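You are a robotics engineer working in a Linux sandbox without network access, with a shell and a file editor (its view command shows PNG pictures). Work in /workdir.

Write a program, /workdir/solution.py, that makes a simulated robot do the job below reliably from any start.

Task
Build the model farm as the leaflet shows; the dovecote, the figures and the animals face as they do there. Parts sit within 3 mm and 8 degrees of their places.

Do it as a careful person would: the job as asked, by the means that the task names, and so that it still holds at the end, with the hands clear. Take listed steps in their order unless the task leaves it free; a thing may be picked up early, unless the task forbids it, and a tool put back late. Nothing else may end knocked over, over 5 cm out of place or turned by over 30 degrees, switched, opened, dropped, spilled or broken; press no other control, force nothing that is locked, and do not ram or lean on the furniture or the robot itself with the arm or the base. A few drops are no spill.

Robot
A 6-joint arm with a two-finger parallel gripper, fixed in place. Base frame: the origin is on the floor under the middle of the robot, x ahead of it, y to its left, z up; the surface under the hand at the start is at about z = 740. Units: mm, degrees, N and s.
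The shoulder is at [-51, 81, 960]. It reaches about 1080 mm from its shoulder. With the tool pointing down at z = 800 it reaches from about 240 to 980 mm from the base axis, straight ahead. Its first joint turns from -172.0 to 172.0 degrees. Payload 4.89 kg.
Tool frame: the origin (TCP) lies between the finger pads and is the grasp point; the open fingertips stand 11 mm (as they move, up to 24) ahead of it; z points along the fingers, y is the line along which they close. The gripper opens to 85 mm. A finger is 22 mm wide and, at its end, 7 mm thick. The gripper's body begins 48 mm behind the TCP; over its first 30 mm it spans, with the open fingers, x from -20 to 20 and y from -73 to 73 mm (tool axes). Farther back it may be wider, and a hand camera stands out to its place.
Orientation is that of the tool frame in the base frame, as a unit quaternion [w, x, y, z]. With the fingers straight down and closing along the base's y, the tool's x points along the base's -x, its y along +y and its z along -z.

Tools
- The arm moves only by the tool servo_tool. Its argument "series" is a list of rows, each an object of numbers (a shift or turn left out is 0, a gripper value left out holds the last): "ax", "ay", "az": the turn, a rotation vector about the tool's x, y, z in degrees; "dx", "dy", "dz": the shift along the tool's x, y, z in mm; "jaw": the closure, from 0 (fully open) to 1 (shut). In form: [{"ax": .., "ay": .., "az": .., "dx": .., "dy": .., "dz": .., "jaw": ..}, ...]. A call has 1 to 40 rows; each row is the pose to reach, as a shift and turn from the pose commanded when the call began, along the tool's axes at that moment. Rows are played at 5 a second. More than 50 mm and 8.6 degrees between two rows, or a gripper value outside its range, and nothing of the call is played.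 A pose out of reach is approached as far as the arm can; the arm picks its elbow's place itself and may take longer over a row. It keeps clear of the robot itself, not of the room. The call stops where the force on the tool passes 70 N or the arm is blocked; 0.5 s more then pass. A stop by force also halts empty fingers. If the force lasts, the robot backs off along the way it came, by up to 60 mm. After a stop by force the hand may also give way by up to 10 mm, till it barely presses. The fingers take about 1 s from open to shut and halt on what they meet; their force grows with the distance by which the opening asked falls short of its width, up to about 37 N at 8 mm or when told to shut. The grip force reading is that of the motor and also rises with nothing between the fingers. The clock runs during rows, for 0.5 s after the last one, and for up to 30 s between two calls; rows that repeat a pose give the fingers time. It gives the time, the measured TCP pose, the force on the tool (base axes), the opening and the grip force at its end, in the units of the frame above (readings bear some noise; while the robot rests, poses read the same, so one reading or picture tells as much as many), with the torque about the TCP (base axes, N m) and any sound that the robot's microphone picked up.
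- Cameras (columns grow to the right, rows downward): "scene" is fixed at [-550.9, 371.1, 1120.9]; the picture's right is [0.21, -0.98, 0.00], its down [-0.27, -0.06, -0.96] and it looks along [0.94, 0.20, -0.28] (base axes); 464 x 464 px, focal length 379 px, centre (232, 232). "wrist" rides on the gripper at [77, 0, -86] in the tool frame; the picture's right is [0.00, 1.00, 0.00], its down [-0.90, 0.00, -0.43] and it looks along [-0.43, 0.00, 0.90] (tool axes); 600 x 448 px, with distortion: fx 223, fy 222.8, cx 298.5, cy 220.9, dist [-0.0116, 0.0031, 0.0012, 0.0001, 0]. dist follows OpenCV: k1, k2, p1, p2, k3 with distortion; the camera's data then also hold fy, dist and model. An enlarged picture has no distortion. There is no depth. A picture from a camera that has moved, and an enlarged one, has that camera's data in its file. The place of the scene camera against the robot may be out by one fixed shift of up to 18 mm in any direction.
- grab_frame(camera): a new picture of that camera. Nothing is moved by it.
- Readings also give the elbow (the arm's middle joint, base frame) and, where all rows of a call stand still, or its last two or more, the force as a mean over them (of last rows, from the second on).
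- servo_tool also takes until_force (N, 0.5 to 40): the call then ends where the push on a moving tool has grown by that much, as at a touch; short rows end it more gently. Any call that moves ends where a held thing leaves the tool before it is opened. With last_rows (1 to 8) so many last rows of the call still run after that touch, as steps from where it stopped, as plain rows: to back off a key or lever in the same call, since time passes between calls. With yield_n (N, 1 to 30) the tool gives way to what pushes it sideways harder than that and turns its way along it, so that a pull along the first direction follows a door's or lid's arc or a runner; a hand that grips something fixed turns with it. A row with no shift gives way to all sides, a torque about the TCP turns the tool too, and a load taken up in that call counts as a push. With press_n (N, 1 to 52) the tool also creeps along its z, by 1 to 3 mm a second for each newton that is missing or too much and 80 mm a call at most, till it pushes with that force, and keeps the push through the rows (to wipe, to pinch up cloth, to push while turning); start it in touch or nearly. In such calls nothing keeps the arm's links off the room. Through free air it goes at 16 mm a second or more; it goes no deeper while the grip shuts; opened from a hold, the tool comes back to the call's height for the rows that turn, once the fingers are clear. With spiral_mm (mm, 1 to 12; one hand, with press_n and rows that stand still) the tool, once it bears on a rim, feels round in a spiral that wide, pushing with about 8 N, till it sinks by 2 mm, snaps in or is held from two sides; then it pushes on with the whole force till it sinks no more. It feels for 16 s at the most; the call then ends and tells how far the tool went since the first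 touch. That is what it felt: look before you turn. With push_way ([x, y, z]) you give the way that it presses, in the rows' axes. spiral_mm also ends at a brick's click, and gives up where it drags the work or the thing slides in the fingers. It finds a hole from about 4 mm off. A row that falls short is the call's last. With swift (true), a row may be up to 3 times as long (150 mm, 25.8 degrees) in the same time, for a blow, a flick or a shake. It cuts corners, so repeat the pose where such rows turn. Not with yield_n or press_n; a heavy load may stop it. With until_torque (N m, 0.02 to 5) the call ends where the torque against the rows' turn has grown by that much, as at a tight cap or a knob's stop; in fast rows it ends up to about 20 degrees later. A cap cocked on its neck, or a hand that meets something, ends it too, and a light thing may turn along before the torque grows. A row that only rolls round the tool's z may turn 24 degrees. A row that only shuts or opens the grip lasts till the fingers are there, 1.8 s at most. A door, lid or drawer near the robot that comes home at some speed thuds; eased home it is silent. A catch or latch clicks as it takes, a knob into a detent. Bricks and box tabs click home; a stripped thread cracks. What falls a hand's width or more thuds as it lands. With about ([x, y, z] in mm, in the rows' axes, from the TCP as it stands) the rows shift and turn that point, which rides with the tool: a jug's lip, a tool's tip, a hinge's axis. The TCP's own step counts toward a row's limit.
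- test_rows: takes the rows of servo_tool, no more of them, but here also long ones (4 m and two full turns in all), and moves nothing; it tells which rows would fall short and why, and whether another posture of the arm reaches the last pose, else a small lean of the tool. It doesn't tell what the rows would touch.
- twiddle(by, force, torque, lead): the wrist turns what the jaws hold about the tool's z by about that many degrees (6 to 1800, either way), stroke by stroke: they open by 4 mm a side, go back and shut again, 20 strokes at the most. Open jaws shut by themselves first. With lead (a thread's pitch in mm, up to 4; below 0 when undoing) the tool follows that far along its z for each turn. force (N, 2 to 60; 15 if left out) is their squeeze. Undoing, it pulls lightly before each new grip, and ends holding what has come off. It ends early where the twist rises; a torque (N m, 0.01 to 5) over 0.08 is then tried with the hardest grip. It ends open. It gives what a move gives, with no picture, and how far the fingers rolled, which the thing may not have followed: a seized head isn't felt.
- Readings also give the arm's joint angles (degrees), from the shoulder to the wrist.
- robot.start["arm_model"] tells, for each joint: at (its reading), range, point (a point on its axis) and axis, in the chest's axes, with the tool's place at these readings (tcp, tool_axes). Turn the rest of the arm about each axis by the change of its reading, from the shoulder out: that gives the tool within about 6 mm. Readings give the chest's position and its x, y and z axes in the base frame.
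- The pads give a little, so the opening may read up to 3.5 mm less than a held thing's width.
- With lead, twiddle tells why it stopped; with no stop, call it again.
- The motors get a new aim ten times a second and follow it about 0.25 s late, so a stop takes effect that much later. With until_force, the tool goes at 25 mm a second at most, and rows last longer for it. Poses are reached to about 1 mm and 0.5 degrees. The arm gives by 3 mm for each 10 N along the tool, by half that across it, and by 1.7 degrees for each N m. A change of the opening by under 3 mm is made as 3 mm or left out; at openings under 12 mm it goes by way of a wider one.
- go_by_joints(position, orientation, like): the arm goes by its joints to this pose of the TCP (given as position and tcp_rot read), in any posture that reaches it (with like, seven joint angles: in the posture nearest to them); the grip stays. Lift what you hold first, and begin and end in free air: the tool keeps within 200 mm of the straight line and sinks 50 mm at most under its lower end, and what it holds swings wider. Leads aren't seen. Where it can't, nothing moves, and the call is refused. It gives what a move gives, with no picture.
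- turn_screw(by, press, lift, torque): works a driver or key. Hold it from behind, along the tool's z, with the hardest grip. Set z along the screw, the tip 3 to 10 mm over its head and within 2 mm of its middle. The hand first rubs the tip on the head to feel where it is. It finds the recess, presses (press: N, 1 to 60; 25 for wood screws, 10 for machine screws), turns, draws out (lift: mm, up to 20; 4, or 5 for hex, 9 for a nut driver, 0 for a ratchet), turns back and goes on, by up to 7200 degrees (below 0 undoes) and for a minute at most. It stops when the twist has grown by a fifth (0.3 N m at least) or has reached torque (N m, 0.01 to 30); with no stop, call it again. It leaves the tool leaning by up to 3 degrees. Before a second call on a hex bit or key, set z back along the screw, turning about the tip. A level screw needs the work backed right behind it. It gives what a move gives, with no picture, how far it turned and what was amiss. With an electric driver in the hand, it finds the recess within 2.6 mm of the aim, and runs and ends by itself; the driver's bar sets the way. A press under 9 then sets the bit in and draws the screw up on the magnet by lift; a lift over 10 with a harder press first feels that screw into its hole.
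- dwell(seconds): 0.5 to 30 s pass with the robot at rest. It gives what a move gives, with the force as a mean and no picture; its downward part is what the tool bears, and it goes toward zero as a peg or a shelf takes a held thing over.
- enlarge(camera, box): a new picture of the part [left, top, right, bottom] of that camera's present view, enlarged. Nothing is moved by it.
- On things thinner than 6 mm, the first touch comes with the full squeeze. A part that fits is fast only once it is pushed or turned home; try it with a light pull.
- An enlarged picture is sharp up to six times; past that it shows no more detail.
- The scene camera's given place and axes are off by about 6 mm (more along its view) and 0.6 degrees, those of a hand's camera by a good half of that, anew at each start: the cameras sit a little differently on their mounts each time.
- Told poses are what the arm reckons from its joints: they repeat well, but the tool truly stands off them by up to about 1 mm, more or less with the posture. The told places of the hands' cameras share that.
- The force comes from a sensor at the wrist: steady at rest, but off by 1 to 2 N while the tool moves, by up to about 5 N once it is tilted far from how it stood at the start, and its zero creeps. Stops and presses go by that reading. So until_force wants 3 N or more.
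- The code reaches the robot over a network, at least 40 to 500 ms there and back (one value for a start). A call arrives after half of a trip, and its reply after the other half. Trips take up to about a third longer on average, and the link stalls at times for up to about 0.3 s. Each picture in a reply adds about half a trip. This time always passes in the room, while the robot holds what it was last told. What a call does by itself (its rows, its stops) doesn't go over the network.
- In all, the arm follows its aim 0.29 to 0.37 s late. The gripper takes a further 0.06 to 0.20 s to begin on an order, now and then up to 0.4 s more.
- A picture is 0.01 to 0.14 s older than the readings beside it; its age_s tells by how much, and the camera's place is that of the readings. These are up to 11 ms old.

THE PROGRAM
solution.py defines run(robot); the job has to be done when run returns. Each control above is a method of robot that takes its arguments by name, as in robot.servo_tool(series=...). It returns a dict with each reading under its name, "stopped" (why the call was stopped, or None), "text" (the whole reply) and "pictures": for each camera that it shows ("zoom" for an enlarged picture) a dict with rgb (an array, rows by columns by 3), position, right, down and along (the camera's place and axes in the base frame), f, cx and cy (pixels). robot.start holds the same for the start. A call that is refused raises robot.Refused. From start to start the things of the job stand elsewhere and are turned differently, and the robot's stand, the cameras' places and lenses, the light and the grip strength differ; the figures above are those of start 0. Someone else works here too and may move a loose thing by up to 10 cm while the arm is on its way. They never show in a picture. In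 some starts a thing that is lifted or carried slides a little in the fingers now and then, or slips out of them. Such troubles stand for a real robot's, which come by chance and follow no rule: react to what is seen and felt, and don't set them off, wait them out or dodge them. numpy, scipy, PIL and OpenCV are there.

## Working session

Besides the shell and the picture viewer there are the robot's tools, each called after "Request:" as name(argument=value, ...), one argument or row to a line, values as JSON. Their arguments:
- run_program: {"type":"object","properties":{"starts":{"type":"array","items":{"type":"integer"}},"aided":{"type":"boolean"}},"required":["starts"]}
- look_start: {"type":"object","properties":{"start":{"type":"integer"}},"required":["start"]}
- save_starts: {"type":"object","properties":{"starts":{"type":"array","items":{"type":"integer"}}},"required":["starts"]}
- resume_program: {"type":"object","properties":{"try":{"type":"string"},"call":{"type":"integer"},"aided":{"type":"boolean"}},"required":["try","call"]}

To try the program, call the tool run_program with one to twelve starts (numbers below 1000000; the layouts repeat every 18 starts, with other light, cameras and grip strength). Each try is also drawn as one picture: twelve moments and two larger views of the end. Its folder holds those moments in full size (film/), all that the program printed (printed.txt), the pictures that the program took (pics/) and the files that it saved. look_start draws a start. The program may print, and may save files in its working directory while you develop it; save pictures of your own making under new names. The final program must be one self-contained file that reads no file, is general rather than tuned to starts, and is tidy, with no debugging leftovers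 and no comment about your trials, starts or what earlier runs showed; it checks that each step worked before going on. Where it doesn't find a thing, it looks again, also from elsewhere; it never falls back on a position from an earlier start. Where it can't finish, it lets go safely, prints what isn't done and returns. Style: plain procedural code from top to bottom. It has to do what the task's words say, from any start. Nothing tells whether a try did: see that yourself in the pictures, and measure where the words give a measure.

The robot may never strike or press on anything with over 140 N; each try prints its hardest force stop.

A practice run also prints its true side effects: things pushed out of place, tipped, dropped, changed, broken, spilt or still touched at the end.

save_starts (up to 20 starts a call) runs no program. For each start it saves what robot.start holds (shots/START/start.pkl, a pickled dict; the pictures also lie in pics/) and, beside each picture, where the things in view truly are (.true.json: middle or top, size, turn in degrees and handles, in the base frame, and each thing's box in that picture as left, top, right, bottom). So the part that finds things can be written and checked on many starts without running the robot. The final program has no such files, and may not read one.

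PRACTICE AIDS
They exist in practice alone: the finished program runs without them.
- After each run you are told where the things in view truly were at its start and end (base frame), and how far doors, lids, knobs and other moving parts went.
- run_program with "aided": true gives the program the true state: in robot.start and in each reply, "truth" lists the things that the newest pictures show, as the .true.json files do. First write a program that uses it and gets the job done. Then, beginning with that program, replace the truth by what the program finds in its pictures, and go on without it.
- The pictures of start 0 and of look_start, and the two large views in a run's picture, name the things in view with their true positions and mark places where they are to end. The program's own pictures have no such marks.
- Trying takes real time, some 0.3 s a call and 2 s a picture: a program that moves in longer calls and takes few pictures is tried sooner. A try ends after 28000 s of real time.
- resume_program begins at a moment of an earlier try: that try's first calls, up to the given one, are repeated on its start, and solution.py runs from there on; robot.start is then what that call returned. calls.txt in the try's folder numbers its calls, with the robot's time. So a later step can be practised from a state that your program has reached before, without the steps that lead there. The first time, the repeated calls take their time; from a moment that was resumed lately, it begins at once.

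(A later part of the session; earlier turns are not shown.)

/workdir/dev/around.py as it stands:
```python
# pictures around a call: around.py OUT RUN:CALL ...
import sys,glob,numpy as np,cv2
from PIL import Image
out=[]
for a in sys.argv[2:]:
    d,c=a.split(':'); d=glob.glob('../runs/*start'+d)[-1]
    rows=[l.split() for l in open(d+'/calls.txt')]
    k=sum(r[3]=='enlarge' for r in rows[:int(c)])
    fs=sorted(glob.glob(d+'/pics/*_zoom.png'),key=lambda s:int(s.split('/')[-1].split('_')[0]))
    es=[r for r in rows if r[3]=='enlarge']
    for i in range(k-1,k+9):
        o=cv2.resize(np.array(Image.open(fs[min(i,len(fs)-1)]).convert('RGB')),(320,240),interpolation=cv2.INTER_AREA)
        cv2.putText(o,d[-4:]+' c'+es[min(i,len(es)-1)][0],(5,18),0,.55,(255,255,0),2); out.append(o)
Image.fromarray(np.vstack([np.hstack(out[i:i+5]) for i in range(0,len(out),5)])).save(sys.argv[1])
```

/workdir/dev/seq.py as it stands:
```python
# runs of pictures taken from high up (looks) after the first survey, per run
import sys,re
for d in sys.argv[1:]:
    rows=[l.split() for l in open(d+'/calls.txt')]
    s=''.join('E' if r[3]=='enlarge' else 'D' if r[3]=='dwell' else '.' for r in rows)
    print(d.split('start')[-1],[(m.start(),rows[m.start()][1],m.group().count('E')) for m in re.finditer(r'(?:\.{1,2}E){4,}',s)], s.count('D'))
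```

View /workdir/dev/m2.png

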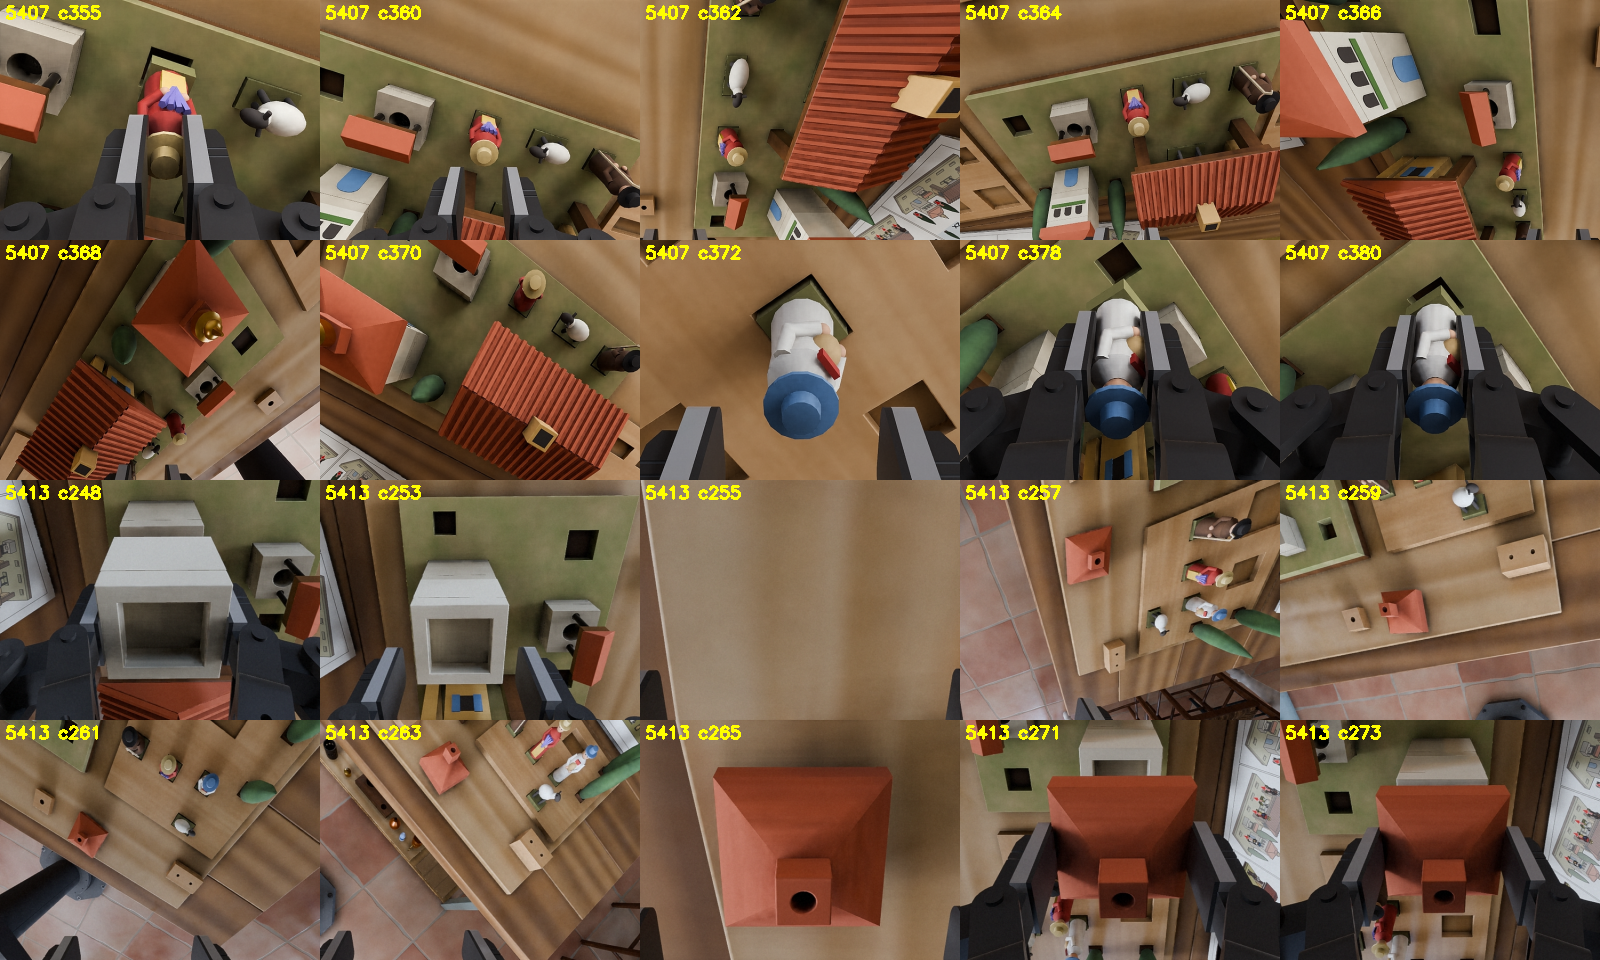

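Request:
run_program(
  starts=[5402,5405,5408,5411,5414,5417],
  aided=false,
)

```text
start 5402: the program ran to its end; ended at 1264 s after 547 calls; force stops 0; side effects: none; picture: runs/032_start5402/film.png
truly, at the start (base frame, mm): long barn wall middle [424.0, 615.0, 789.0], turned -45.0 degrees; short barn wall middle [327.0, 546.0, 789.0], turned 63.0 degrees; short barn wall middle [290.0, 644.0, 789.0], turned -45.0 degrees; barn post middle [339.0, 601.0, 788.0], turned -45.0 degrees; barn post middle [375.0, 566.0, 788.0], turned -45.0 degrees; clay donkey middle [415.0, 525.0, 780.0], turned -45.0 degrees; barn beam middle [381.0, 239.0, 756.0], turned -30.0 degrees; barn roof middle [262.0, 495.0, 779.0], turned -45.0 degrees; dovecote foot middle [764.0, 255.0, 782.0], turned -45.0 degrees; dovecote loft middle [597.0, 117.0, 777.0], turned -45.0 degrees; dovecote roof middle [654.0, 53.0, 775.0], turned -45.0 degrees; brass finial middle [510.0, 212.0, 773.0], turned 131.0 degrees; model cypress middle [884.0, 156.0, 807.0], turned -45.0 degrees; model cypress middle [834.0, 106.0, 807.0], turned -45.0 degrees; model well middle [820.0, 198.0, 768.0], turned -45.0 degrees; well canopy middle [748.0, 32.0, 764.0], turned 33.0 degrees
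truly, at the end (base frame, mm): long barn wall middle [559.0, 467.0, 799.0], turned -45.0 degrees; short barn wall middle [578.0, 403.0, 799.0], turned -45.0 degrees; short barn wall middle [495.0, 486.0, 799.0], turned -45.0 degrees; barn post middle [549.0, 373.0, 798.0], turned -45.0 degrees; barn post middle [465.0, 456.0, 798.0], turned -135.0 degrees; clay donkey middle [528.0, 433.0, 790.0], turned -45.0 degrees; barn beam middle [507.0, 414.0, 831.0], turned 135.0 degrees; barn roof middle [534.0, 441.0, 857.0], turned 135.0 degrees; dovecote foot middle [650.0, 339.0, 792.0], turned -45.0 degrees; dovecote loft middle [651.0, 339.0, 839.0], turned -45.0 degrees; dovecote roof middle [651.0, 339.0, 879.0], turned 45.0 degrees; brass finial middle [651.0, 339.0, 912.0], turned 129.0 degrees; model cypress middle [694.0, 309.0, 817.0], turned 45.0 degrees; model cypress middle [625.0, 388.0, 817.0], turned -134.0 degrees; model well middle [563.0, 295.0, 778.0], turned -45.0 degrees; well canopy middle [563.0, 295.0, 808.0], turned -45.0 degrees
The farm is built.

start 5405: the program ran to its end; ended at 1253 s after 496 calls; force stops 0; side effects: none; picture: runs/032_start5405/film.png
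truly, at the start (base frame, mm): long barn wall middle [354.0, 686.0, 789.0], turned -45.0 degrees; short barn wall middle [272.0, 767.0, 789.0], turned -45.0 degrees; short barn wall middle [193.0, 727.0, 789.0], turned -46.0 degrees; barn post middle [269.0, 672.0, 788.0], turned -45.0 degrees; barn post middle [304.0, 636.0, 788.0], turned -45.0 degrees; clay donkey middle [288.0, 529.0, 780.0], turned -3.0 degrees; barn beam middle [359.0, 349.0, 758.0], turned -22.0 degrees; barn roof middle [153.0, 609.0, 779.0], turned 123.0 degrees; dovecote foot middle [693.0, 325.0, 782.0], turned -45.0 degrees; dovecote loft middle [527.0, 187.0, 777.0], turned -45.0 degrees; dovecote roof middle [583.0, 124.0, 775.0], turned -45.0 degrees; brass finial middle [424.0, 265.0, 773.0], turned -24.0 degrees; model cypress middle [813.0, 226.0, 807.0], turned -45.0 degrees; model cypress middle [764.0, 177.0, 807.0], turned -45.0 degrees; model well middle [750.0, 269.0, 768.0], turned -45.0 degrees; well canopy middle [626.0, 14.0, 758.0], turned 162.0 degrees
truly, at the end (base frame, mm): long barn wall middle [488.0, 537.0, 799.0], turned -45.0 degrees; short barn wall middle [507.0, 474.0, 799.0], turned 135.0 degrees; short barn wall middle [424.0, 557.0, 799.0], turned -45.0 degrees; barn post middle [394.0, 527.0, 798.0], turned -135.0 degrees; barn post middle [478.0, 444.0, 798.0], turned -45.0 degrees; clay donkey middle [457.0, 504.0, 790.0], turned -45.0 degrees; barn beam middle [436.0, 487.0, 831.0], turned 135.0 degrees; barn roof middle [463.0, 513.0, 857.0], turned -45.0 degrees; dovecote foot middle [580.0, 410.0, 792.0], turned -45.0 degrees; dovecote loft middle [580.0, 410.0, 839.0], turned -45.0 degrees; dovecote roof middle [580.0, 410.0, 879.0], turned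 -45.0 degrees; brass finial middle [580.0, 410.0, 912.0], turned -133.0 degrees; model cypress middle [554.0, 459.0, 817.0], turned -134.0 degrees; model cypress middle [624.0, 380.0, 817.0], turned -135.0 degrees; model well middle [493.0, 366.0, 778.0], turned -45.0 degrees; well canopy middle [493.0, 366.0, 808.0], turned 135.0 degrees
The farm is built.

start 5408: the program ran to its end; ended at 1094 s after 512 calls; force stops 0; side effects: none; picture: runs/032_start5408/film.png
truly, at the start (base frame, mm): long barn wall middle [460.0, 721.0, 789.0], turned -45.0 degrees; short barn wall middle [262.0, 733.0, 789.0], turned -175.0 degrees; short barn wall middle [278.0, 834.0, 746.0], turned 106.0 degrees; barn post middle [375.0, 707.0, 788.0], turned -45.0 degrees; barn post middle [410.0, 672.0, 788.0], turned -45.0 degrees; clay donkey middle [451.0, 631.0, 780.0], turned -45.0 degrees; barn beam middle [456.0, 378.0, 758.0], turned -32.0 degrees; barn roof middle [327.0, 580.0, 779.0], turned -40.0 degrees; dovecote foot middle [799.0, 361.0, 782.0], turned -45.0 degrees; dovecote loft middle [633.0, 223.0, 777.0], turned -45.0 degrees; dovecote roof middle [689.0, 159.0, 775.0], turned -45.0 degrees; brass finial middle [590.0, 190.0, 773.0], turned 42.0 degrees; model cypress middle [919.0, 262.0, 807.0], turned -45.0 degrees; model cypress middle [870.0, 212.0, 807.0], turned -45.0 degrees; model well middle [856.0, 304.0, 768.0], turned -45.0 degrees; well canopy middle [551.0, 221.0, 759.0], turned -98.0 degrees
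truly, at the end (base frame, mm): long barn wall middle [594.0, 572.0, 799.0], turned -45.0 degrees; short barn wall middle [530.0, 592.0, 799.0], turned -45.0 degrees; short barn wall middle [614.0, 509.0, 799.0], turned -45.0 degrees; barn post middle [500.0, 563.0, 798.0], turned 45.0 degrees; barn post middle [583.0, 479.0, 798.0], turned 45.0 degrees; clay donkey middle [564.0, 539.0, 790.0], turned -45.0 degrees; barn beam middle [542.0, 521.0, 831.0], turned -45.0 degrees; barn roof middle [568.0, 547.0, 857.0], turned 135.0 degrees; dovecote foot middle [685.0, 445.0, 792.0], turned -45.0 degrees; dovecote loft middle [685.0, 446.0, 839.0], turned -45.0 degrees; dovecote roof middle [685.0, 446.0, 879.0], turned -45.0 degrees; brass finial middle [685.0, 446.0, 912.0], turned 161.0 degrees; model cypress middle [730.0, 416.0, 817.0], turned 45.0 degrees; model cypress middle [661.0, 495.0, 817.0], turned -136.0 degrees; model well middle [599.0, 401.0, 778.0], turned -45.0 degrees; well canopy middle [599.0, 401.0, 808.0], turned 136.0 degrees
The farm is built.

start 5411: the program ran to its end; ended at 996 s after 449 calls; force stops 0; side effects: none; picture: runs/032_start5411/film.png
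truly, at the start (base frame, mm): long barn wall middle [389.0, 721.0, 789.0], turned -45.0 degrees; short barn wall middle [279.0, 643.0, 789.0], turned -46.0 degrees; short barn wall middle [103.0, 717.0, 746.0], turned -49.0 degrees; barn post middle [304.0, 707.0, 788.0], turned -45.0 degrees; barn post middle [339.0, 672.0, 788.0], turned -45.0 degrees; clay donkey middle [333.0, 425.0, 780.0], turned 12.0 degrees; barn beam middle [274.0, 481.0, 758.0], turned 42.0 degrees; barn roof middle [197.0, 568.0, 779.0], turned 117.0 degrees; dovecote foot middle [728.0, 361.0, 782.0], turned -45.0 degrees; dovecote loft middle [562.0, 223.0, 777.0], turned -45.0 degrees; dovecote roof middle [619.0, 159.0, 775.0], turned -45.0 degrees; brass finial middle [397.0, 368.0, 773.0], turned 52.0 degrees; model cypress middle [849.0, 262.0, 807.0], turned -45.0 degrees; model cypress middle [799.0, 212.0, 807.0], turned -45.0 degrees; model well middle [785.0, 304.0, 768.0], turned -45.0 degrees; well canopy middle [706.0, -2.0, 763.0], turned 38.0 degrees
truly, at the end (base frame, mm): long barn wall middle [523.0, 573.0, 799.0], turned -45.0 degrees; short barn wall middle [459.0, 592.0, 799.0], turned -45.0 degrees; short barn wall middle [543.0, 508.0, 799.0], turned -45.0 degrees; barn post middle [429.0, 563.0, 798.0], turned -135.0 degrees; barn post middle [513.0, 479.0, 798.0], turned -45.0 degrees; clay donkey middle [493.0, 540.0, 790.0], turned -45.0 degrees; barn beam middle [472.0, 520.0, 831.0], turned 135.0 degrees; barn roof middle [498.0, 548.0, 857.0], turned 135.0 degrees; dovecote foot middle [614.0, 445.0, 792.0], turned -45.0 degrees; dovecote loft middle [614.0, 446.0, 839.0], turned -45.0 degrees; dovecote roof middle [615.0, 446.0, 879.0], turned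 -45.0 degrees; brass finial middle [615.0, 446.0, 912.0], turned 130.0 degrees; model cypress middle [659.0, 416.0, 817.0], turned 45.0 degrees; model cypress middle [590.0, 494.0, 817.0], turned -135.0 degrees; model well middle [528.0, 401.0, 778.0], turned -45.0 degrees; well canopy middle [530.0, 403.0, 808.0], turned -45.0 degrees
The farm is built.

start 5414: the program ran to its end; ended at 2423 s after 1263 calls; force stops 0; side effects: mf cypress1 on the floor; picture: runs/032_start5414/film.png
truly, at the start (base frame, mm): long barn wall middle [424.0, 686.0, 789.0], turned -45.0 degrees; short barn wall middle [193.0, 663.0, 789.0], turned 162.0 degrees; short barn wall middle [290.0, 714.0, 789.0], turned -45.0 degrees; barn post middle [339.0, 672.0, 788.0], turned -45.0 degrees; barn post middle [375.0, 636.0, 788.0], turned -45.0 degrees; clay donkey middle [152.0, 507.0, 749.0], turned 134.0 degrees; barn beam middle [425.0, 342.0, 758.0], turned -29.0 degrees; barn roof middle [262.0, 566.0, 779.0], turned -45.0 degrees; dovecote foot middle [764.0, 325.0, 782.0], turned -45.0 degrees; dovecote loft middle [597.0, 187.0, 777.0], turned -45.0 degrees; dovecote roof middle [654.0, 124.0, 775.0], turned -45.0 degrees; brass finial middle [522.0, 289.0, 773.0], turned 170.0 degrees; model cypress middle [884.0, 226.0, 807.0], turned -45.0 degrees; model cypress middle [834.0, 177.0, 807.0], turned -45.0 degrees; model well middle [820.0, 269.0, 768.0], turned -45.0 degrees; well canopy middle [720.0, -44.0, 763.0], turned 68.0 degrees
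truly, at the end (base frame, mm): long barn wall middle [558.0, 538.0, 799.0], turned -45.0 degrees; short barn wall middle [578.0, 473.0, 799.0], turned 135.0 degrees; short barn wall middle [494.0, 557.0, 799.0], turned -45.0 degrees; barn post middle [465.0, 527.0, 798.0], turned 45.0 degrees; barn post middle [548.0, 444.0, 798.0], turned -45.0 degrees; clay donkey middle [529.0, 504.0, 790.0], turned -45.0 degrees; barn beam middle [506.0, 486.0, 831.0], turned 135.0 degrees; barn roof middle [534.0, 513.0, 857.0], turned 135.0 degrees; dovecote foot middle [650.0, 410.0, 792.0], turned -45.0 degrees; dovecote loft middle [650.0, 410.0, 839.0], turned -45.0 degrees; dovecote roof middle [650.0, 411.0, 879.0], turned -45.0 degrees; brass finial middle [651.0, 411.0, 912.0], turned 69.0 degrees; model cypress middle [625.0, 460.0, 817.0], turned 134.0 degrees; model well middle [563.0, 366.0, 778.0], turned -45.0 degrees; well canopy middle [563.0, 365.0, 808.0], turned 135.0 degrees; clay shepherd middle [696.0, 272.0, 786.0], turned -45.0 degrees
Not done: cypress, sheep, shepherd, flower seller, hen keeper

start 5417: the program ran to its end; ended at 1016 s after 429 calls; force stops 0; side effects: none; picture: runs/032_start5417/film.png
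truly, at the start (base frame, mm): long barn wall middle [318.0, 721.0, 789.0], turned -45.0 degrees; short barn wall middle [237.0, 803.0, 789.0], turned -45.0 degrees; short barn wall middle [184.0, 750.0, 789.0], turned -45.0 degrees; barn post middle [233.0, 707.0, 788.0], turned -45.0 degrees; barn post middle [269.0, 672.0, 788.0], turned -45.0 degrees; clay donkey middle [362.0, 328.0, 780.0], turned 89.0 degrees; barn beam middle [233.0, 440.0, 758.0], turned 48.0 degrees; barn roof middle [70.0, 623.0, 779.0], turned 68.0 degrees; dovecote foot middle [658.0, 361.0, 782.0], turned -45.0 degrees; dovecote loft middle [491.0, 223.0, 777.0], turned -45.0 degrees; dovecote roof middle [548.0, 159.0, 775.0], turned -45.0 degrees; brass finial middle [266.0, 352.0, 761.0], turned -5.0 degrees; model cypress middle [778.0, 262.0, 807.0], turned -45.0 degrees; model cypress middle [728.0, 212.0, 807.0], turned -45.0 degrees; model well middle [714.0, 304.0, 768.0], turned -45.0 degrees; well canopy middle [380.0, 199.0, 747.0], turned 97.0 degrees
truly, at the end (base frame, mm): long barn wall middle [452.0, 573.0, 799.0], turned -45.0 degrees; short barn wall middle [473.0, 509.0, 799.0], turned 135.0 degrees; short barn wall middle [388.0, 592.0, 799.0], turned -45.0 degrees; barn post middle [443.0, 479.0, 798.0], turned -45.0 degrees; barn post middle [359.0, 562.0, 798.0], turned 45.0 degrees; clay donkey middle [422.0, 539.0, 790.0], turned -45.0 degrees; barn beam middle [401.0, 520.0, 831.0], turned 135.0 degrees; barn roof middle [427.0, 548.0, 857.0], turned -45.0 degrees; dovecote foot middle [544.0, 445.0, 792.0], turned -45.0 degrees; dovecote loft middle [544.0, 445.0, 839.0], turned -45.0 degrees; dovecote roof middle [544.0, 446.0, 879.0], turned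 -45.0 degrees; brass finial middle [544.0, 445.0, 912.0], turned -57.0 degrees; model cypress middle [520.0, 495.0, 817.0], turned 45.0 degrees; model cypress middle [588.0, 415.0, 817.0], turned -135.0 degrees; model well middle [457.0, 401.0, 778.0], turned -45.0 degrees; well canopy middle [457.0, 401.0, 808.0], turned 135.0 degrees
The farm is built.
```

```bash
cd /workdir/dev; python seq.py ../runs/032_*; python - <<'E'
rows=[l.split() for l in open('../runs/032_start5414/calls.txt')]
print(' '.join(r[0]+':'+r[1] for r in rows[:520] if r[3]=='enlarge' and int(r[0])>280))
E
```

```text
5402 [(4, '12.0', 106), (301, '633.8', 6), (536, '1246.5', 5)] 0
5405 [(4, '11.8', 38), (129, '308.8', 9), (244, '606.9', 9), (268, '661.2', 9), (485, '1234.0', 5)] 0
5408 [(4, '10.4', 66), (174, '331.0', 7), (261, '525.5', 7), (341, '699.7', 7), (501, '1078.7', 5)] 0
5411 [(4, '10.9', 34), (83, '164.4', 7), (398, '893.5', 7), (438, '980.6', 5)] 0
5414 [(4, '11.0', 51), (356, '823.8', 122), (610, '1291.3', 85), (790, '1620.3', 73), (948, '1891.5', 157)] 0
5417 [(4, '11.7', 52), (418, '999.9', 5)] 0
285:643.9 291:658.2 297:673.8 299:675.9 304:688.4 306:695.5 312:708.8 314:712.1 319:723.7 321:733.5 327:747.7 329:750.8 334:762.1 336:770.1 342:785.0 344:787.9 349:799.9 351:809.7 359:826.5 361:830.4 363:834.1 365:838.0 367:843.4 369:847.1 371:851.2 373:854.1 375:858.2 377:864.7 379:868.1 381:870.8 383:874.1 385:881.0 387:884.9 389:888.4 391:892.3 393:899.4 395:901.9 397:904.8 399:907.5 401:915.2 403:917.7 405:920.6 407:923.1 409:927.0 411:929.5 413:932.4 415:935.0 417:937.9 419:940.4 421:943.9 423:947.6 425:952.5 427:955.1 429:958.0 431:960.5 433:963.6 435:966.1 437:969.8 439:972.1 441:986.4 443:989.7 445:993.8 447:996.8 449:1004.1 451:1007.0 453:1010.3 455:1013.2 457:1018.2 459:1021.2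 461:1024.1 463:1026.8 465:1030.9 467:1033.4 469:1036.3 471:1038.8 473:1042.7 475:1045.2 477:1048.1 479:1050.6 481:1053.5 483:1056.0 485:1059.5 487:1063.2 489:1068.2 491:1070.7 493:1073.6 495:1076.0 497:1078.9 499:1081.5 501:1085.1 503:1087.5 505:1100.3 507:1103.8 509:1108.0 511:1111.4 513:1118.7 515:1124.2 517:1129.5 519:1132.2
```

View /workdir/runs/032_start5414/film.png

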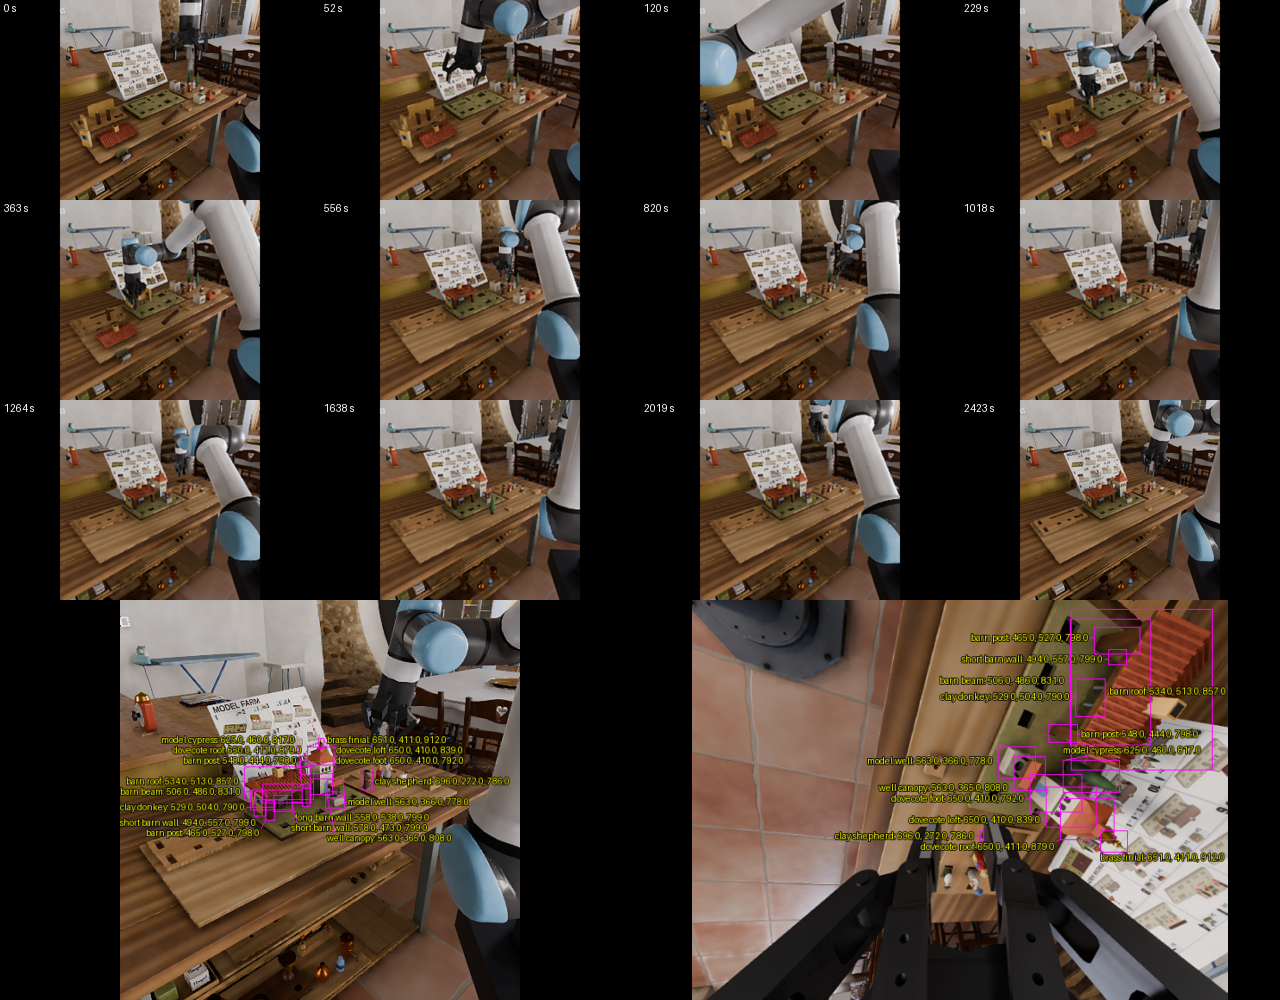

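```bash
cd /workdir/dev; python - <<'E'
rows=[l.split() for l in open('../runs/032_start5414/calls.txt')]
for a,b in((348,362),(595,615),(776,794),(932,952)):
    print(' '.join(r[0]+':'+r[1]+('E' if r[3]=='enlarge' else '') for r in rows[a:b]))
E
python around.py m2.png 5414:350 5414:596 5414:776 5414:934
```

```text
349:799.9E 350:809.5 351:809.7E 352:813.2 353:815.5 354:817.5 355:819.5 356:821.4 357:823.8 358:826.3 359:826.5E 360:830.2 361:830.4E 362:833.9
596:1249.2 597:1249.3E 598:1253.2 599:1253.4E 600:1263.7 601:1263.8E 602:1266.9 603:1269.0 604:1270.8 605:1272.8 606:1280.1 607:1280.2E 608:1283.1 609:1287.0 610:1288.7 611:1291.3 612:1294.4 613:1294.6E 614:1298.2 615:1298.3E
777:1577.7E 778:1581.6 779:1581.8E 780:1593.0 781:1593.2E 782:1596.3 783:1598.3 784:1600.2 785:1602.2 786:1608.7 787:1608.8E 788:1612.0 789:1615.9 790:1617.9 791:1620.3 792:1623.8 793:1624.0E 794:1626.9
933:1844.6E 934:1848.5 935:1848.7E 936:1855.5 937:1855.7E 938:1859.2 939:1861.4 940:1863.2 941:1865.3 942:1872.1 943:1872.3E 944:1880.7 945:1882.3 946:1882.5E 947:1883.8 948:1889.9 949:1891.5 950:1894.0 951:1894.2E 952:1898.5
```

View /workdir/dev/m2.png

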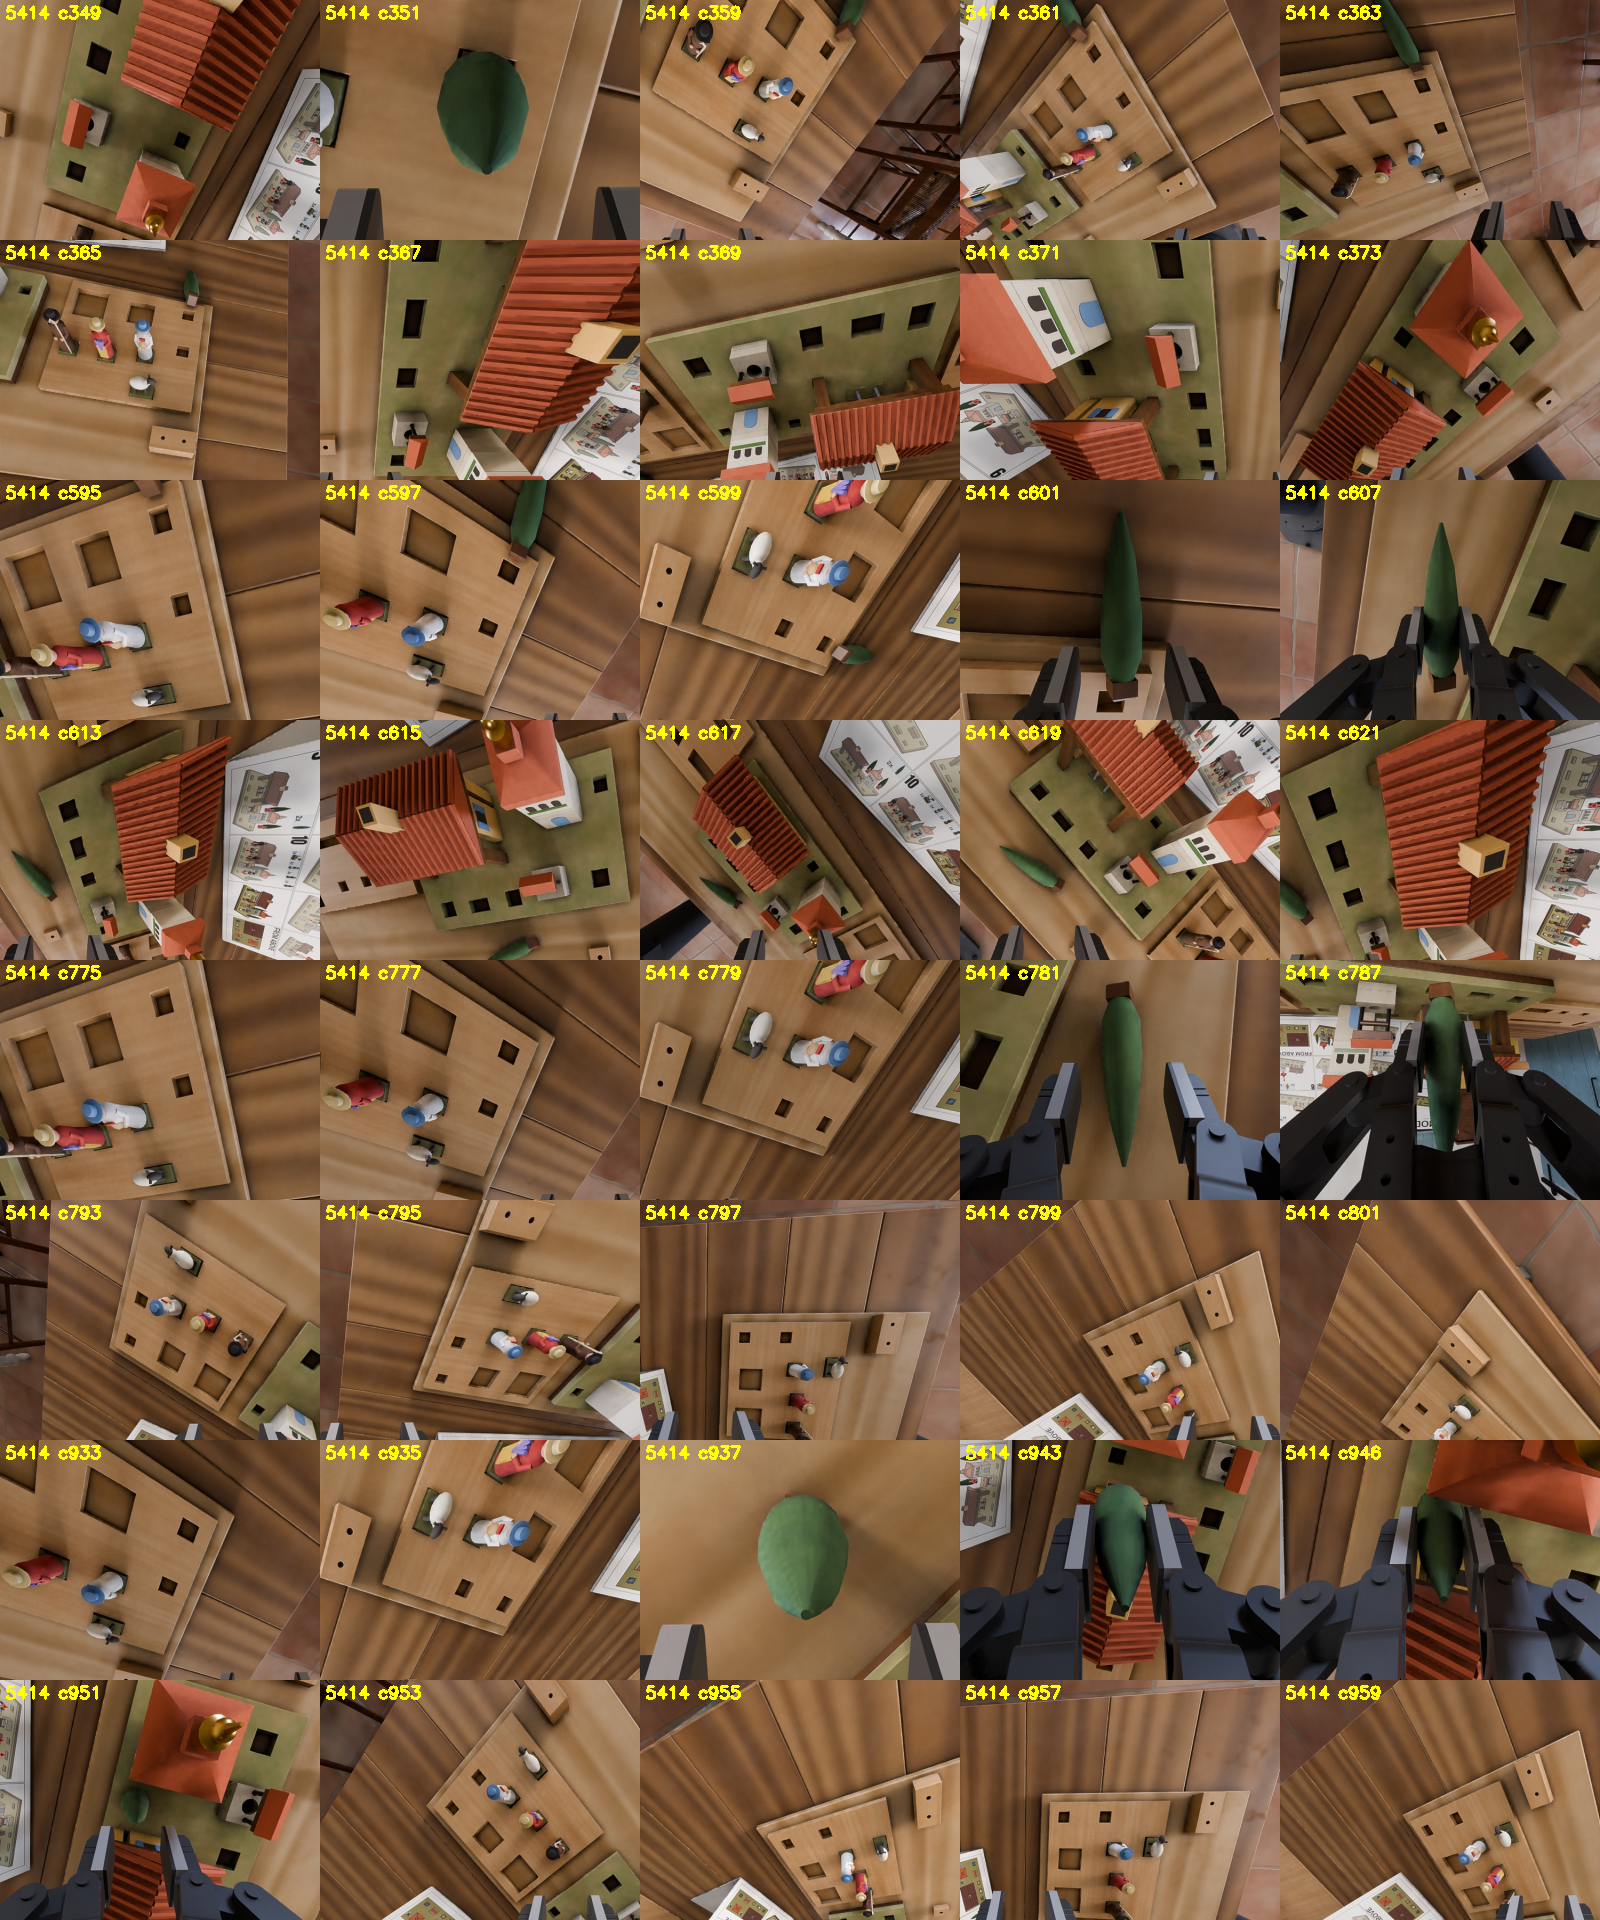

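```bash
cd /workdir; cp solution.py dev/final_031.py; cat > solution.py <<'E'
import numpy as np
from scipy.spatial.transform import Rotation
def show(tag, r):
    print(tag, r["text"][:420].replace("\n", " | "))
    for t in r.get("truth") or []:
        if "cypress" in t["name"]:
            print("   ", {k: v for k, v in t.items() if k in ("centre", "tilt", "yaw")})
def run(robot):
    show("start", robot.start)
    R = Rotation.from_quat(robot.start["tcp_rot"], scalar_first=True).as_matrix()
    print(R.round(2))
    up = R.T @ (0, 0, 1)
    rows = [dict(zip(("dx", "dy", "dz"), (up * h).round(3).tolist())) for h in (2, 5, 9, 14, 20, 20)]
    show("lift", robot.servo_tool(series=rows))
    for k in range(4):
        show("wrist", robot.grab_frame(camera="wrist"))
    show("scene", robot.enlarge(camera="scene", box=[290, 180, 420, 290]))
E
```

```text
(no output)
```

Request:
resume_program(
  try="032_start5414",
  call=354,
  aided=true,
)

```text
start 5414: the program ran to its end; ended at 821 s after 6 calls; force stops 0; side effects: mf cypress1 is still touched; picture: runs/033_start5414/film.png
truly, at the start (base frame, mm): long barn wall middle [424.0, 686.0, 789.0], turned -45.0 degrees; short barn wall middle [193.0, 663.0, 789.0], turned 162.0 degrees; short barn wall middle [290.0, 714.0, 789.0], turned -45.0 degrees; barn post middle [339.0, 672.0, 788.0], turned -45.0 degrees; barn post middle [375.0, 636.0, 788.0], turned -45.0 degrees; clay donkey middle [152.0, 507.0, 749.0], turned 134.0 degrees; barn beam middle [425.0, 342.0, 758.0], turned -29.0 degrees; barn roof middle [262.0, 566.0, 779.0], turned -45.0 degrees; dovecote foot middle [764.0, 325.0, 782.0], turned -45.0 degrees; dovecote loft middle [597.0, 187.0, 777.0], turned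 -45.0 degrees; dovecote roof middle [654.0, 124.0, 775.0], turned -45.0 degrees; brass finial middle [522.0, 289.0, 773.0], turned 170.0 degrees; model cypress middle [884.0, 226.0, 807.0], turned -45.0 degrees; model cypress middle [834.0, 177.0, 807.0], turned -45.0 degrees; model well middle [820.0, 269.0, 768.0], turned -45.0 degrees; well canopy middle [720.0, -44.0, 763.0], turned 68.0 degrees
truly, at the end (base frame, mm): long barn wall middle [558.0, 538.0, 799.0], turned -45.0 degrees; short barn wall middle [578.0, 473.0, 799.0], turned 135.0 degrees; short barn wall middle [494.0, 557.0, 799.0], turned -45.0 degrees; barn post middle [465.0, 527.0, 798.0], turned 45.0 degrees; barn post middle [548.0, 444.0, 798.0], turned -45.0 degrees; clay donkey middle [529.0, 504.0, 790.0], turned -45.0 degrees; barn beam middle [506.0, 486.0, 831.0], turned 135.0 degrees; barn roof middle [534.0, 513.0, 857.0], turned 135.0 degrees; dovecote foot middle [650.0, 410.0, 792.0], turned -45.0 degrees; dovecote loft middle [650.0, 410.0, 839.0], turned -45.0 degrees; dovecote roof middle [650.0, 411.0, 879.0], turned -45.0 degrees; brass finial middle [651.0, 411.0, 912.0], turned 69.0 degrees; model cypress middle [884.0, 226.0, 807.0], turned -45.0 degrees; model cypress middle [835.0, 177.0, 814.0], turned -46.0 degrees; model well middle [563.0, 366.0, 778.0], turned -45.0 degrees; well canopy middle [563.0, 365.0, 808.0], turned 135.0 degrees
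start t: 817.5 | position: [834.1, 173.5, 837.8] | tcp_rot: [-0.061, 0.866, 0.483, 0.113] | contact_force: [0.1, -0.2, 0.9] | mean force: [0.02, -0.05, 0.97] | ft_torque: [0.01, 0.03, 0.02] | grip_width: 21.1 | finger_force: 37.0 | joint angles: [-1.0, 45.4, 0.0, 75.3, 128.5, 77.4, 121.6] | elbow: [363.2, 2.1, 1258.0] | joints allow a turn about the tool's z of: [50.0, -290.0] | chest position: [0.1, 0.1, 960.0] | chest axes: [[1.0, 0.0, 0.0], [0
    {'centre': [884.0, 226.0, 807.0], 'yaw': -45.0, 'tilt': 0}
    {'centre': [835.0, 176.0, 807.0], 'yaw': -45.0, 'tilt': 1}
[[ 0.51  0.85  0.14]
 [ 0.82 -0.53  0.21]
 [ 0.25  0.   -0.97]]
lift t: 819.5 | position: [834.0, 173.3, 857.8] | tcp_rot: [-0.061, 0.866, 0.483, 0.113] | contact_force: [-0.2, -0.2, -0.3] | ft_torque: [0.04, 0.0, 0.01] | grip_width: 18.0 | finger_force: 36.8 | joint angles: [-1.0, 44.0, 0.0, 74.6, 126.4, 77.4, 121.6] | elbow: [354.9, 2.0, 1265.9] | joints allow a turn about the tool's z of: [50.0, -290.0] | chest position: [0.1, 0.1, 960.0] | chest axes: [[1.0, 0.0, 0.0], [0.0, 1.0, 0.0], [0.0, 0.0, 1.0]]
    {'centre': [884.0, 226.0, 807.0], 'yaw': -45.0, 'tilt': 0}
    {'centre': [835.0, 177.0, 815.0], 'yaw': -46.0, 'tilt': 7}
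wrist taken
    {'centre': [884.0, 226.0, 807.0], 'yaw': -45.0, 'tilt': 0}
    {'centre': [835.0, 177.0, 815.0], 'yaw': -46.0, 'tilt': 7}
wrist taken
    {'centre': [884.0, 226.0, 807.0], 'yaw': -45.0, 'tilt': 0}
    {'centre': [835.0, 177.0, 814.0], 'yaw': -46.0, 'tilt': 7}
wrist taken
    {'centre': [884.0, 226.0, 807.0], 'yaw': -45.0, 'tilt': 0}
    {'centre': [835.0, 177.0, 814.0], 'yaw': -46.0, 'tilt': 7}
wrist taken
    {'centre': [884.0, 226.0, 807.0], 'yaw': -45.0, 'tilt': 0}
    {'centre': [835.0, 177.0, 814.0], 'yaw': -46.0, 'tilt': 7}
scene 3.57 times; it has an f, cx and cy of its own
    {'centre': [884.0, 226.0, 807.0], 'yaw': -45.0, 'tilt': 0}
    {'centre': [835.0, 177.0, 814.0], 'yaw': -46.0, 'tilt': 7}
```

```bash
cd /workdir; cat > solution.py <<'E'
import numpy as np
def show(tag, r):
    print(tag, r["text"][:520].replace("\n", " | "))
    for t in r.get("truth") or []:
        if "cypress" in t["name"]:
            print("   ", {k: v for k, v in t.items() if k in ("centre", "tilt", "yaw")})
def run(robot):
    show("start", robot.start)
    for k in range(6):
        show("scene", robot.enlarge(camera="scene", box=[290, 180, 440, 330]))
E
```

```text
(no output)
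```

Request:
resume_program(
  try="032_start5414",
  call=356,
  aided=true,
)

```text
start 5414: the program ran to its end; ended at 823 s after 6 calls; force stops 0; side effects: mf cypress1 on the floor; picture: runs/034_start5414/film.png
truly, at the start (base frame, mm): long barn wall middle [424.0, 686.0, 789.0], turned -45.0 degrees; short barn wall middle [193.0, 663.0, 789.0], turned 162.0 degrees; short barn wall middle [290.0, 714.0, 789.0], turned -45.0 degrees; barn post middle [339.0, 672.0, 788.0], turned -45.0 degrees; barn post middle [375.0, 636.0, 788.0], turned -45.0 degrees; clay donkey middle [152.0, 507.0, 749.0], turned 134.0 degrees; barn beam middle [425.0, 342.0, 758.0], turned -29.0 degrees; barn roof middle [262.0, 566.0, 779.0], turned -45.0 degrees; dovecote foot middle [764.0, 325.0, 782.0], turned -45.0 degrees; dovecote loft middle [597.0, 187.0, 777.0], turned -45.0 degrees; dovecote roof middle [654.0, 124.0, 775.0], turned -45.0 degrees; brass finial middle [522.0, 289.0, 773.0], turned 170.0 degrees; model cypress middle [884.0, 226.0, 807.0], turned -45.0 degrees; model cypress middle [834.0, 177.0, 807.0], turned -45.0 degrees; model well middle [820.0, 269.0, 768.0], turned -45.0 degrees; well canopy middle [720.0, -44.0, 763.0], turned 68.0 degrees
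truly, at the end (base frame, mm): long barn wall middle [558.0, 538.0, 799.0], turned -45.0 degrees; short barn wall middle [578.0, 473.0, 799.0], turned 135.0 degrees; short barn wall middle [494.0, 557.0, 799.0], turned -45.0 degrees; barn post middle [465.0, 527.0, 798.0], turned 45.0 degrees; barn post middle [548.0, 444.0, 798.0], turned -45.0 degrees; clay donkey middle [529.0, 504.0, 790.0], turned -45.0 degrees; barn beam middle [506.0, 486.0, 831.0], turned 135.0 degrees; barn roof middle [534.0, 513.0, 857.0], turned 135.0 degrees; dovecote foot middle [650.0, 410.0, 792.0], turned -45.0 degrees; dovecote loft middle [650.0, 410.0, 839.0], turned -45.0 degrees; dovecote roof middle [650.0, 411.0, 879.0], turned -45.0 degrees; brass finial middle [651.0, 411.0, 912.0], turned 69.0 degrees; model cypress middle [934.0, 279.0, 756.0], turned -43.0 degrees; model cypress middle [932.0, -64.0, 13.0], turned 124.0 degrees; model well middle [563.0, 366.0, 778.0], turned -45.0 degrees; well canopy middle [563.0, 365.0, 808.0], turned 135.0 degrees
start t: 821.2 | position: [833.7, 173.5, 858.0] | tcp_rot: [-0.061, 0.866, 0.483, 0.113] | contact_force: [-0.5, -0.6, -0.1] | mean force: [-0.41, -0.52, -0.23] | ft_torque: [0.08, -0.04, 0.01] | grip_width: 32.9 | finger_force: 0.0 | joint angles: [-1.0, 44.0, 0.0, 74.6, 126.4, 77.4, 121.6] | elbow: [355.2, 2.1, 1266.0] | joints allow a turn about the tool's z of: [50.0, -290.0] | chest position: [0.1, 0.1, 960.0] | chest axes: [[1.0, 0.0, 0.0], [0.0, 1.0, 0.0], [0.0, 0.0, 1.0]]
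    {'centre': [934.0, 279.0, 756.0], 'yaw': -43.0, 'tilt': 105}
    {'centre': [962.0, 120.0, 753.0], 'yaw': 141.0, 'tilt': 90}
scene 3.09 times; it has an f, cx and cy of its own
    {'centre': [934.0, 279.0, 756.0], 'yaw': -43.0, 'tilt': 105}
    {'centre': [982.0, 104.0, 753.0], 'yaw': -39.0, 'tilt': 90}
scene 3.09 times; it has an f, cx and cy of its own
    {'centre': [934.0, 279.0, 756.0], 'yaw': -43.0, 'tilt': 105}
    {'centre': [1010.0, 80.0, 750.0], 'yaw': 137.0, 'tilt': 85}
scene 3.09 times; it has an f, cx and cy of its own
    {'centre': [934.0, 279.0, 756.0], 'yaw': -43.0, 'tilt': 105}
    {'centre': [1045.0, 43.0, 425.0], 'yaw': -44.0, 'tilt': 65}
scene 3.09 times; it has an f, cx and cy of its own
    {'centre': [934.0, 279.0, 756.0], 'yaw': -43.0, 'tilt': 105}
    {'centre': [1007.0, -14.0, 71.0], 'yaw': -25.0, 'tilt': 14}
scene 3.09 times; it has an f, cx and cy of its own
    {'centre': [934.0, 279.0, 756.0], 'yaw': -43.0, 'tilt': 105}
    {'centre': [919.0, -47.0, 19.0], 'yaw': -177.0, 'tilt': 82}
scene 3.09 times; it has an f, cx and cy of its own
    {'centre': [934.0, 279.0, 756.0], 'yaw': -43.0, 'tilt': 105}
    {'centre': [924.0, -55.0, 13.0], 'yaw': 124.0, 'tilt': 97}
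```

Request:
resume_program(
  try="032_start5414",
  call=355,
  aided=true,
)

```text
start 5414: the program ran to its end; ended at 821 s after 6 calls; force stops 0; side effects: mf cypress1 is still touched; picture: runs/035_start5414/film.png
truly, at the start (base frame, mm): long barn wall middle [424.0, 686.0, 789.0], turned -45.0 degrees; short barn wall middle [193.0, 663.0, 789.0], turned 162.0 degrees; short barn wall middle [290.0, 714.0, 789.0], turned -45.0 degrees; barn post middle [339.0, 672.0, 788.0], turned -45.0 degrees; barn post middle [375.0, 636.0, 788.0], turned -45.0 degrees; clay donkey middle [152.0, 507.0, 749.0], turned 134.0 degrees; barn beam middle [425.0, 342.0, 758.0], turned -29.0 degrees; barn roof middle [262.0, 566.0, 779.0], turned -45.0 degrees; dovecote foot middle [764.0, 325.0, 782.0], turned -45.0 degrees; dovecote loft middle [597.0, 187.0, 777.0], turned -45.0 degrees; dovecote roof middle [654.0, 124.0, 775.0], turned -45.0 degrees; brass finial middle [522.0, 289.0, 773.0], turned 170.0 degrees; model cypress middle [884.0, 226.0, 807.0], turned -45.0 degrees; model cypress middle [834.0, 177.0, 807.0], turned -45.0 degrees; model well middle [820.0, 269.0, 768.0], turned -45.0 degrees; well canopy middle [720.0, -44.0, 763.0], turned 68.0 degrees
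truly, at the end (base frame, mm): long barn wall middle [558.0, 538.0, 799.0], turned -45.0 degrees; short barn wall middle [578.0, 473.0, 799.0], turned 135.0 degrees; short barn wall middle [494.0, 557.0, 799.0], turned -45.0 degrees; barn post middle [465.0, 527.0, 798.0], turned 45.0 degrees; barn post middle [548.0, 444.0, 798.0], turned -45.0 degrees; clay donkey middle [529.0, 504.0, 790.0], turned -45.0 degrees; barn beam middle [506.0, 486.0, 831.0], turned 135.0 degrees; barn roof middle [534.0, 513.0, 857.0], turned 135.0 degrees; dovecote foot middle [650.0, 410.0, 792.0], turned -45.0 degrees; dovecote loft middle [650.0, 410.0, 839.0], turned -45.0 degrees; dovecote roof middle [650.0, 411.0, 879.0], turned -45.0 degrees; brass finial middle [651.0, 411.0, 912.0], turned 69.0 degrees; model cypress middle [884.0, 226.0, 807.0], turned -45.0 degrees; model cypress middle [835.0, 176.0, 827.0], turned -45.0 degrees; model well middle [563.0, 366.0, 778.0], turned -45.0 degrees; well canopy middle [563.0, 365.0, 808.0], turned 135.0 degrees
start t: 819.5 | position: [833.7, 173.5, 858.2] | tcp_rot: [-0.061, 0.866, 0.483, 0.113] | contact_force: [-0.5, -0.5, -0.4] | ft_torque: [0.07, -0.04, 0.01] | grip_width: 21.1 | finger_force: 36.9 | joint angles: [-1.0, 44.0, 0.0, 74.6, 126.4, 77.4, 121.6] | elbow: [354.9, 1.9, 1266.1] | joints allow a turn about the tool's z of: [50.0, -290.0] | chest position: [0.1, 0.1, 960.0] | chest axes: [[1.0, 0.0, 0.0], [0.0, 1.0, 0.0], [0.0, 0.0, 1.0]]
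    {'centre': [884.0, 226.0, 807.0], 'yaw': -45.0, 'tilt': 0}
    {'centre': [835.0, 176.0, 827.0], 'yaw': -45.0, 'tilt': 1}
scene 3.09 times; it has an f, cx and cy of its own
    {'centre': [884.0, 226.0, 807.0], 'yaw': -45.0, 'tilt': 0}
    {'centre': [835.0, 176.0, 827.0], 'yaw': -45.0, 'tilt': 1}
scene 3.09 times; it has an f, cx and cy of its own
    {'centre': [884.0, 226.0, 807.0], 'yaw': -45.0, 'tilt': 0}
    {'centre': [835.0, 176.0, 827.0], 'yaw': -45.0, 'tilt': 1}
scene 3.09 times; it has an f, cx and cy of its own
    {'centre': [884.0, 226.0, 807.0], 'yaw': -45.0, 'tilt': 0}
    {'centre': [835.0, 176.0, 827.0], 'yaw': -45.0, 'tilt': 1}
scene 3.09 times; it has an f, cx and cy of its own
    {'centre': [884.0, 226.0, 807.0], 'yaw': -45.0, 'tilt': 0}
    {'centre': [835.0, 176.0, 827.0], 'yaw': -45.0, 'tilt': 1}
scene 3.09 times; it has an f, cx and cy of its own
    {'centre': [884.0, 226.0, 807.0], 'yaw': -45.0, 'tilt': 0}
    {'centre': [835.0, 176.0, 827.0], 'yaw': -45.0, 'tilt': 1}
scene 3.09 times; it has an f, cx and cy of its own
    {'centre': [884.0, 226.0, 807.0], 'yaw': -45.0, 'tilt': 0}
    {'centre': [835.0, 176.0, 827.0], 'yaw': -45.0, 'tilt': 1}
```

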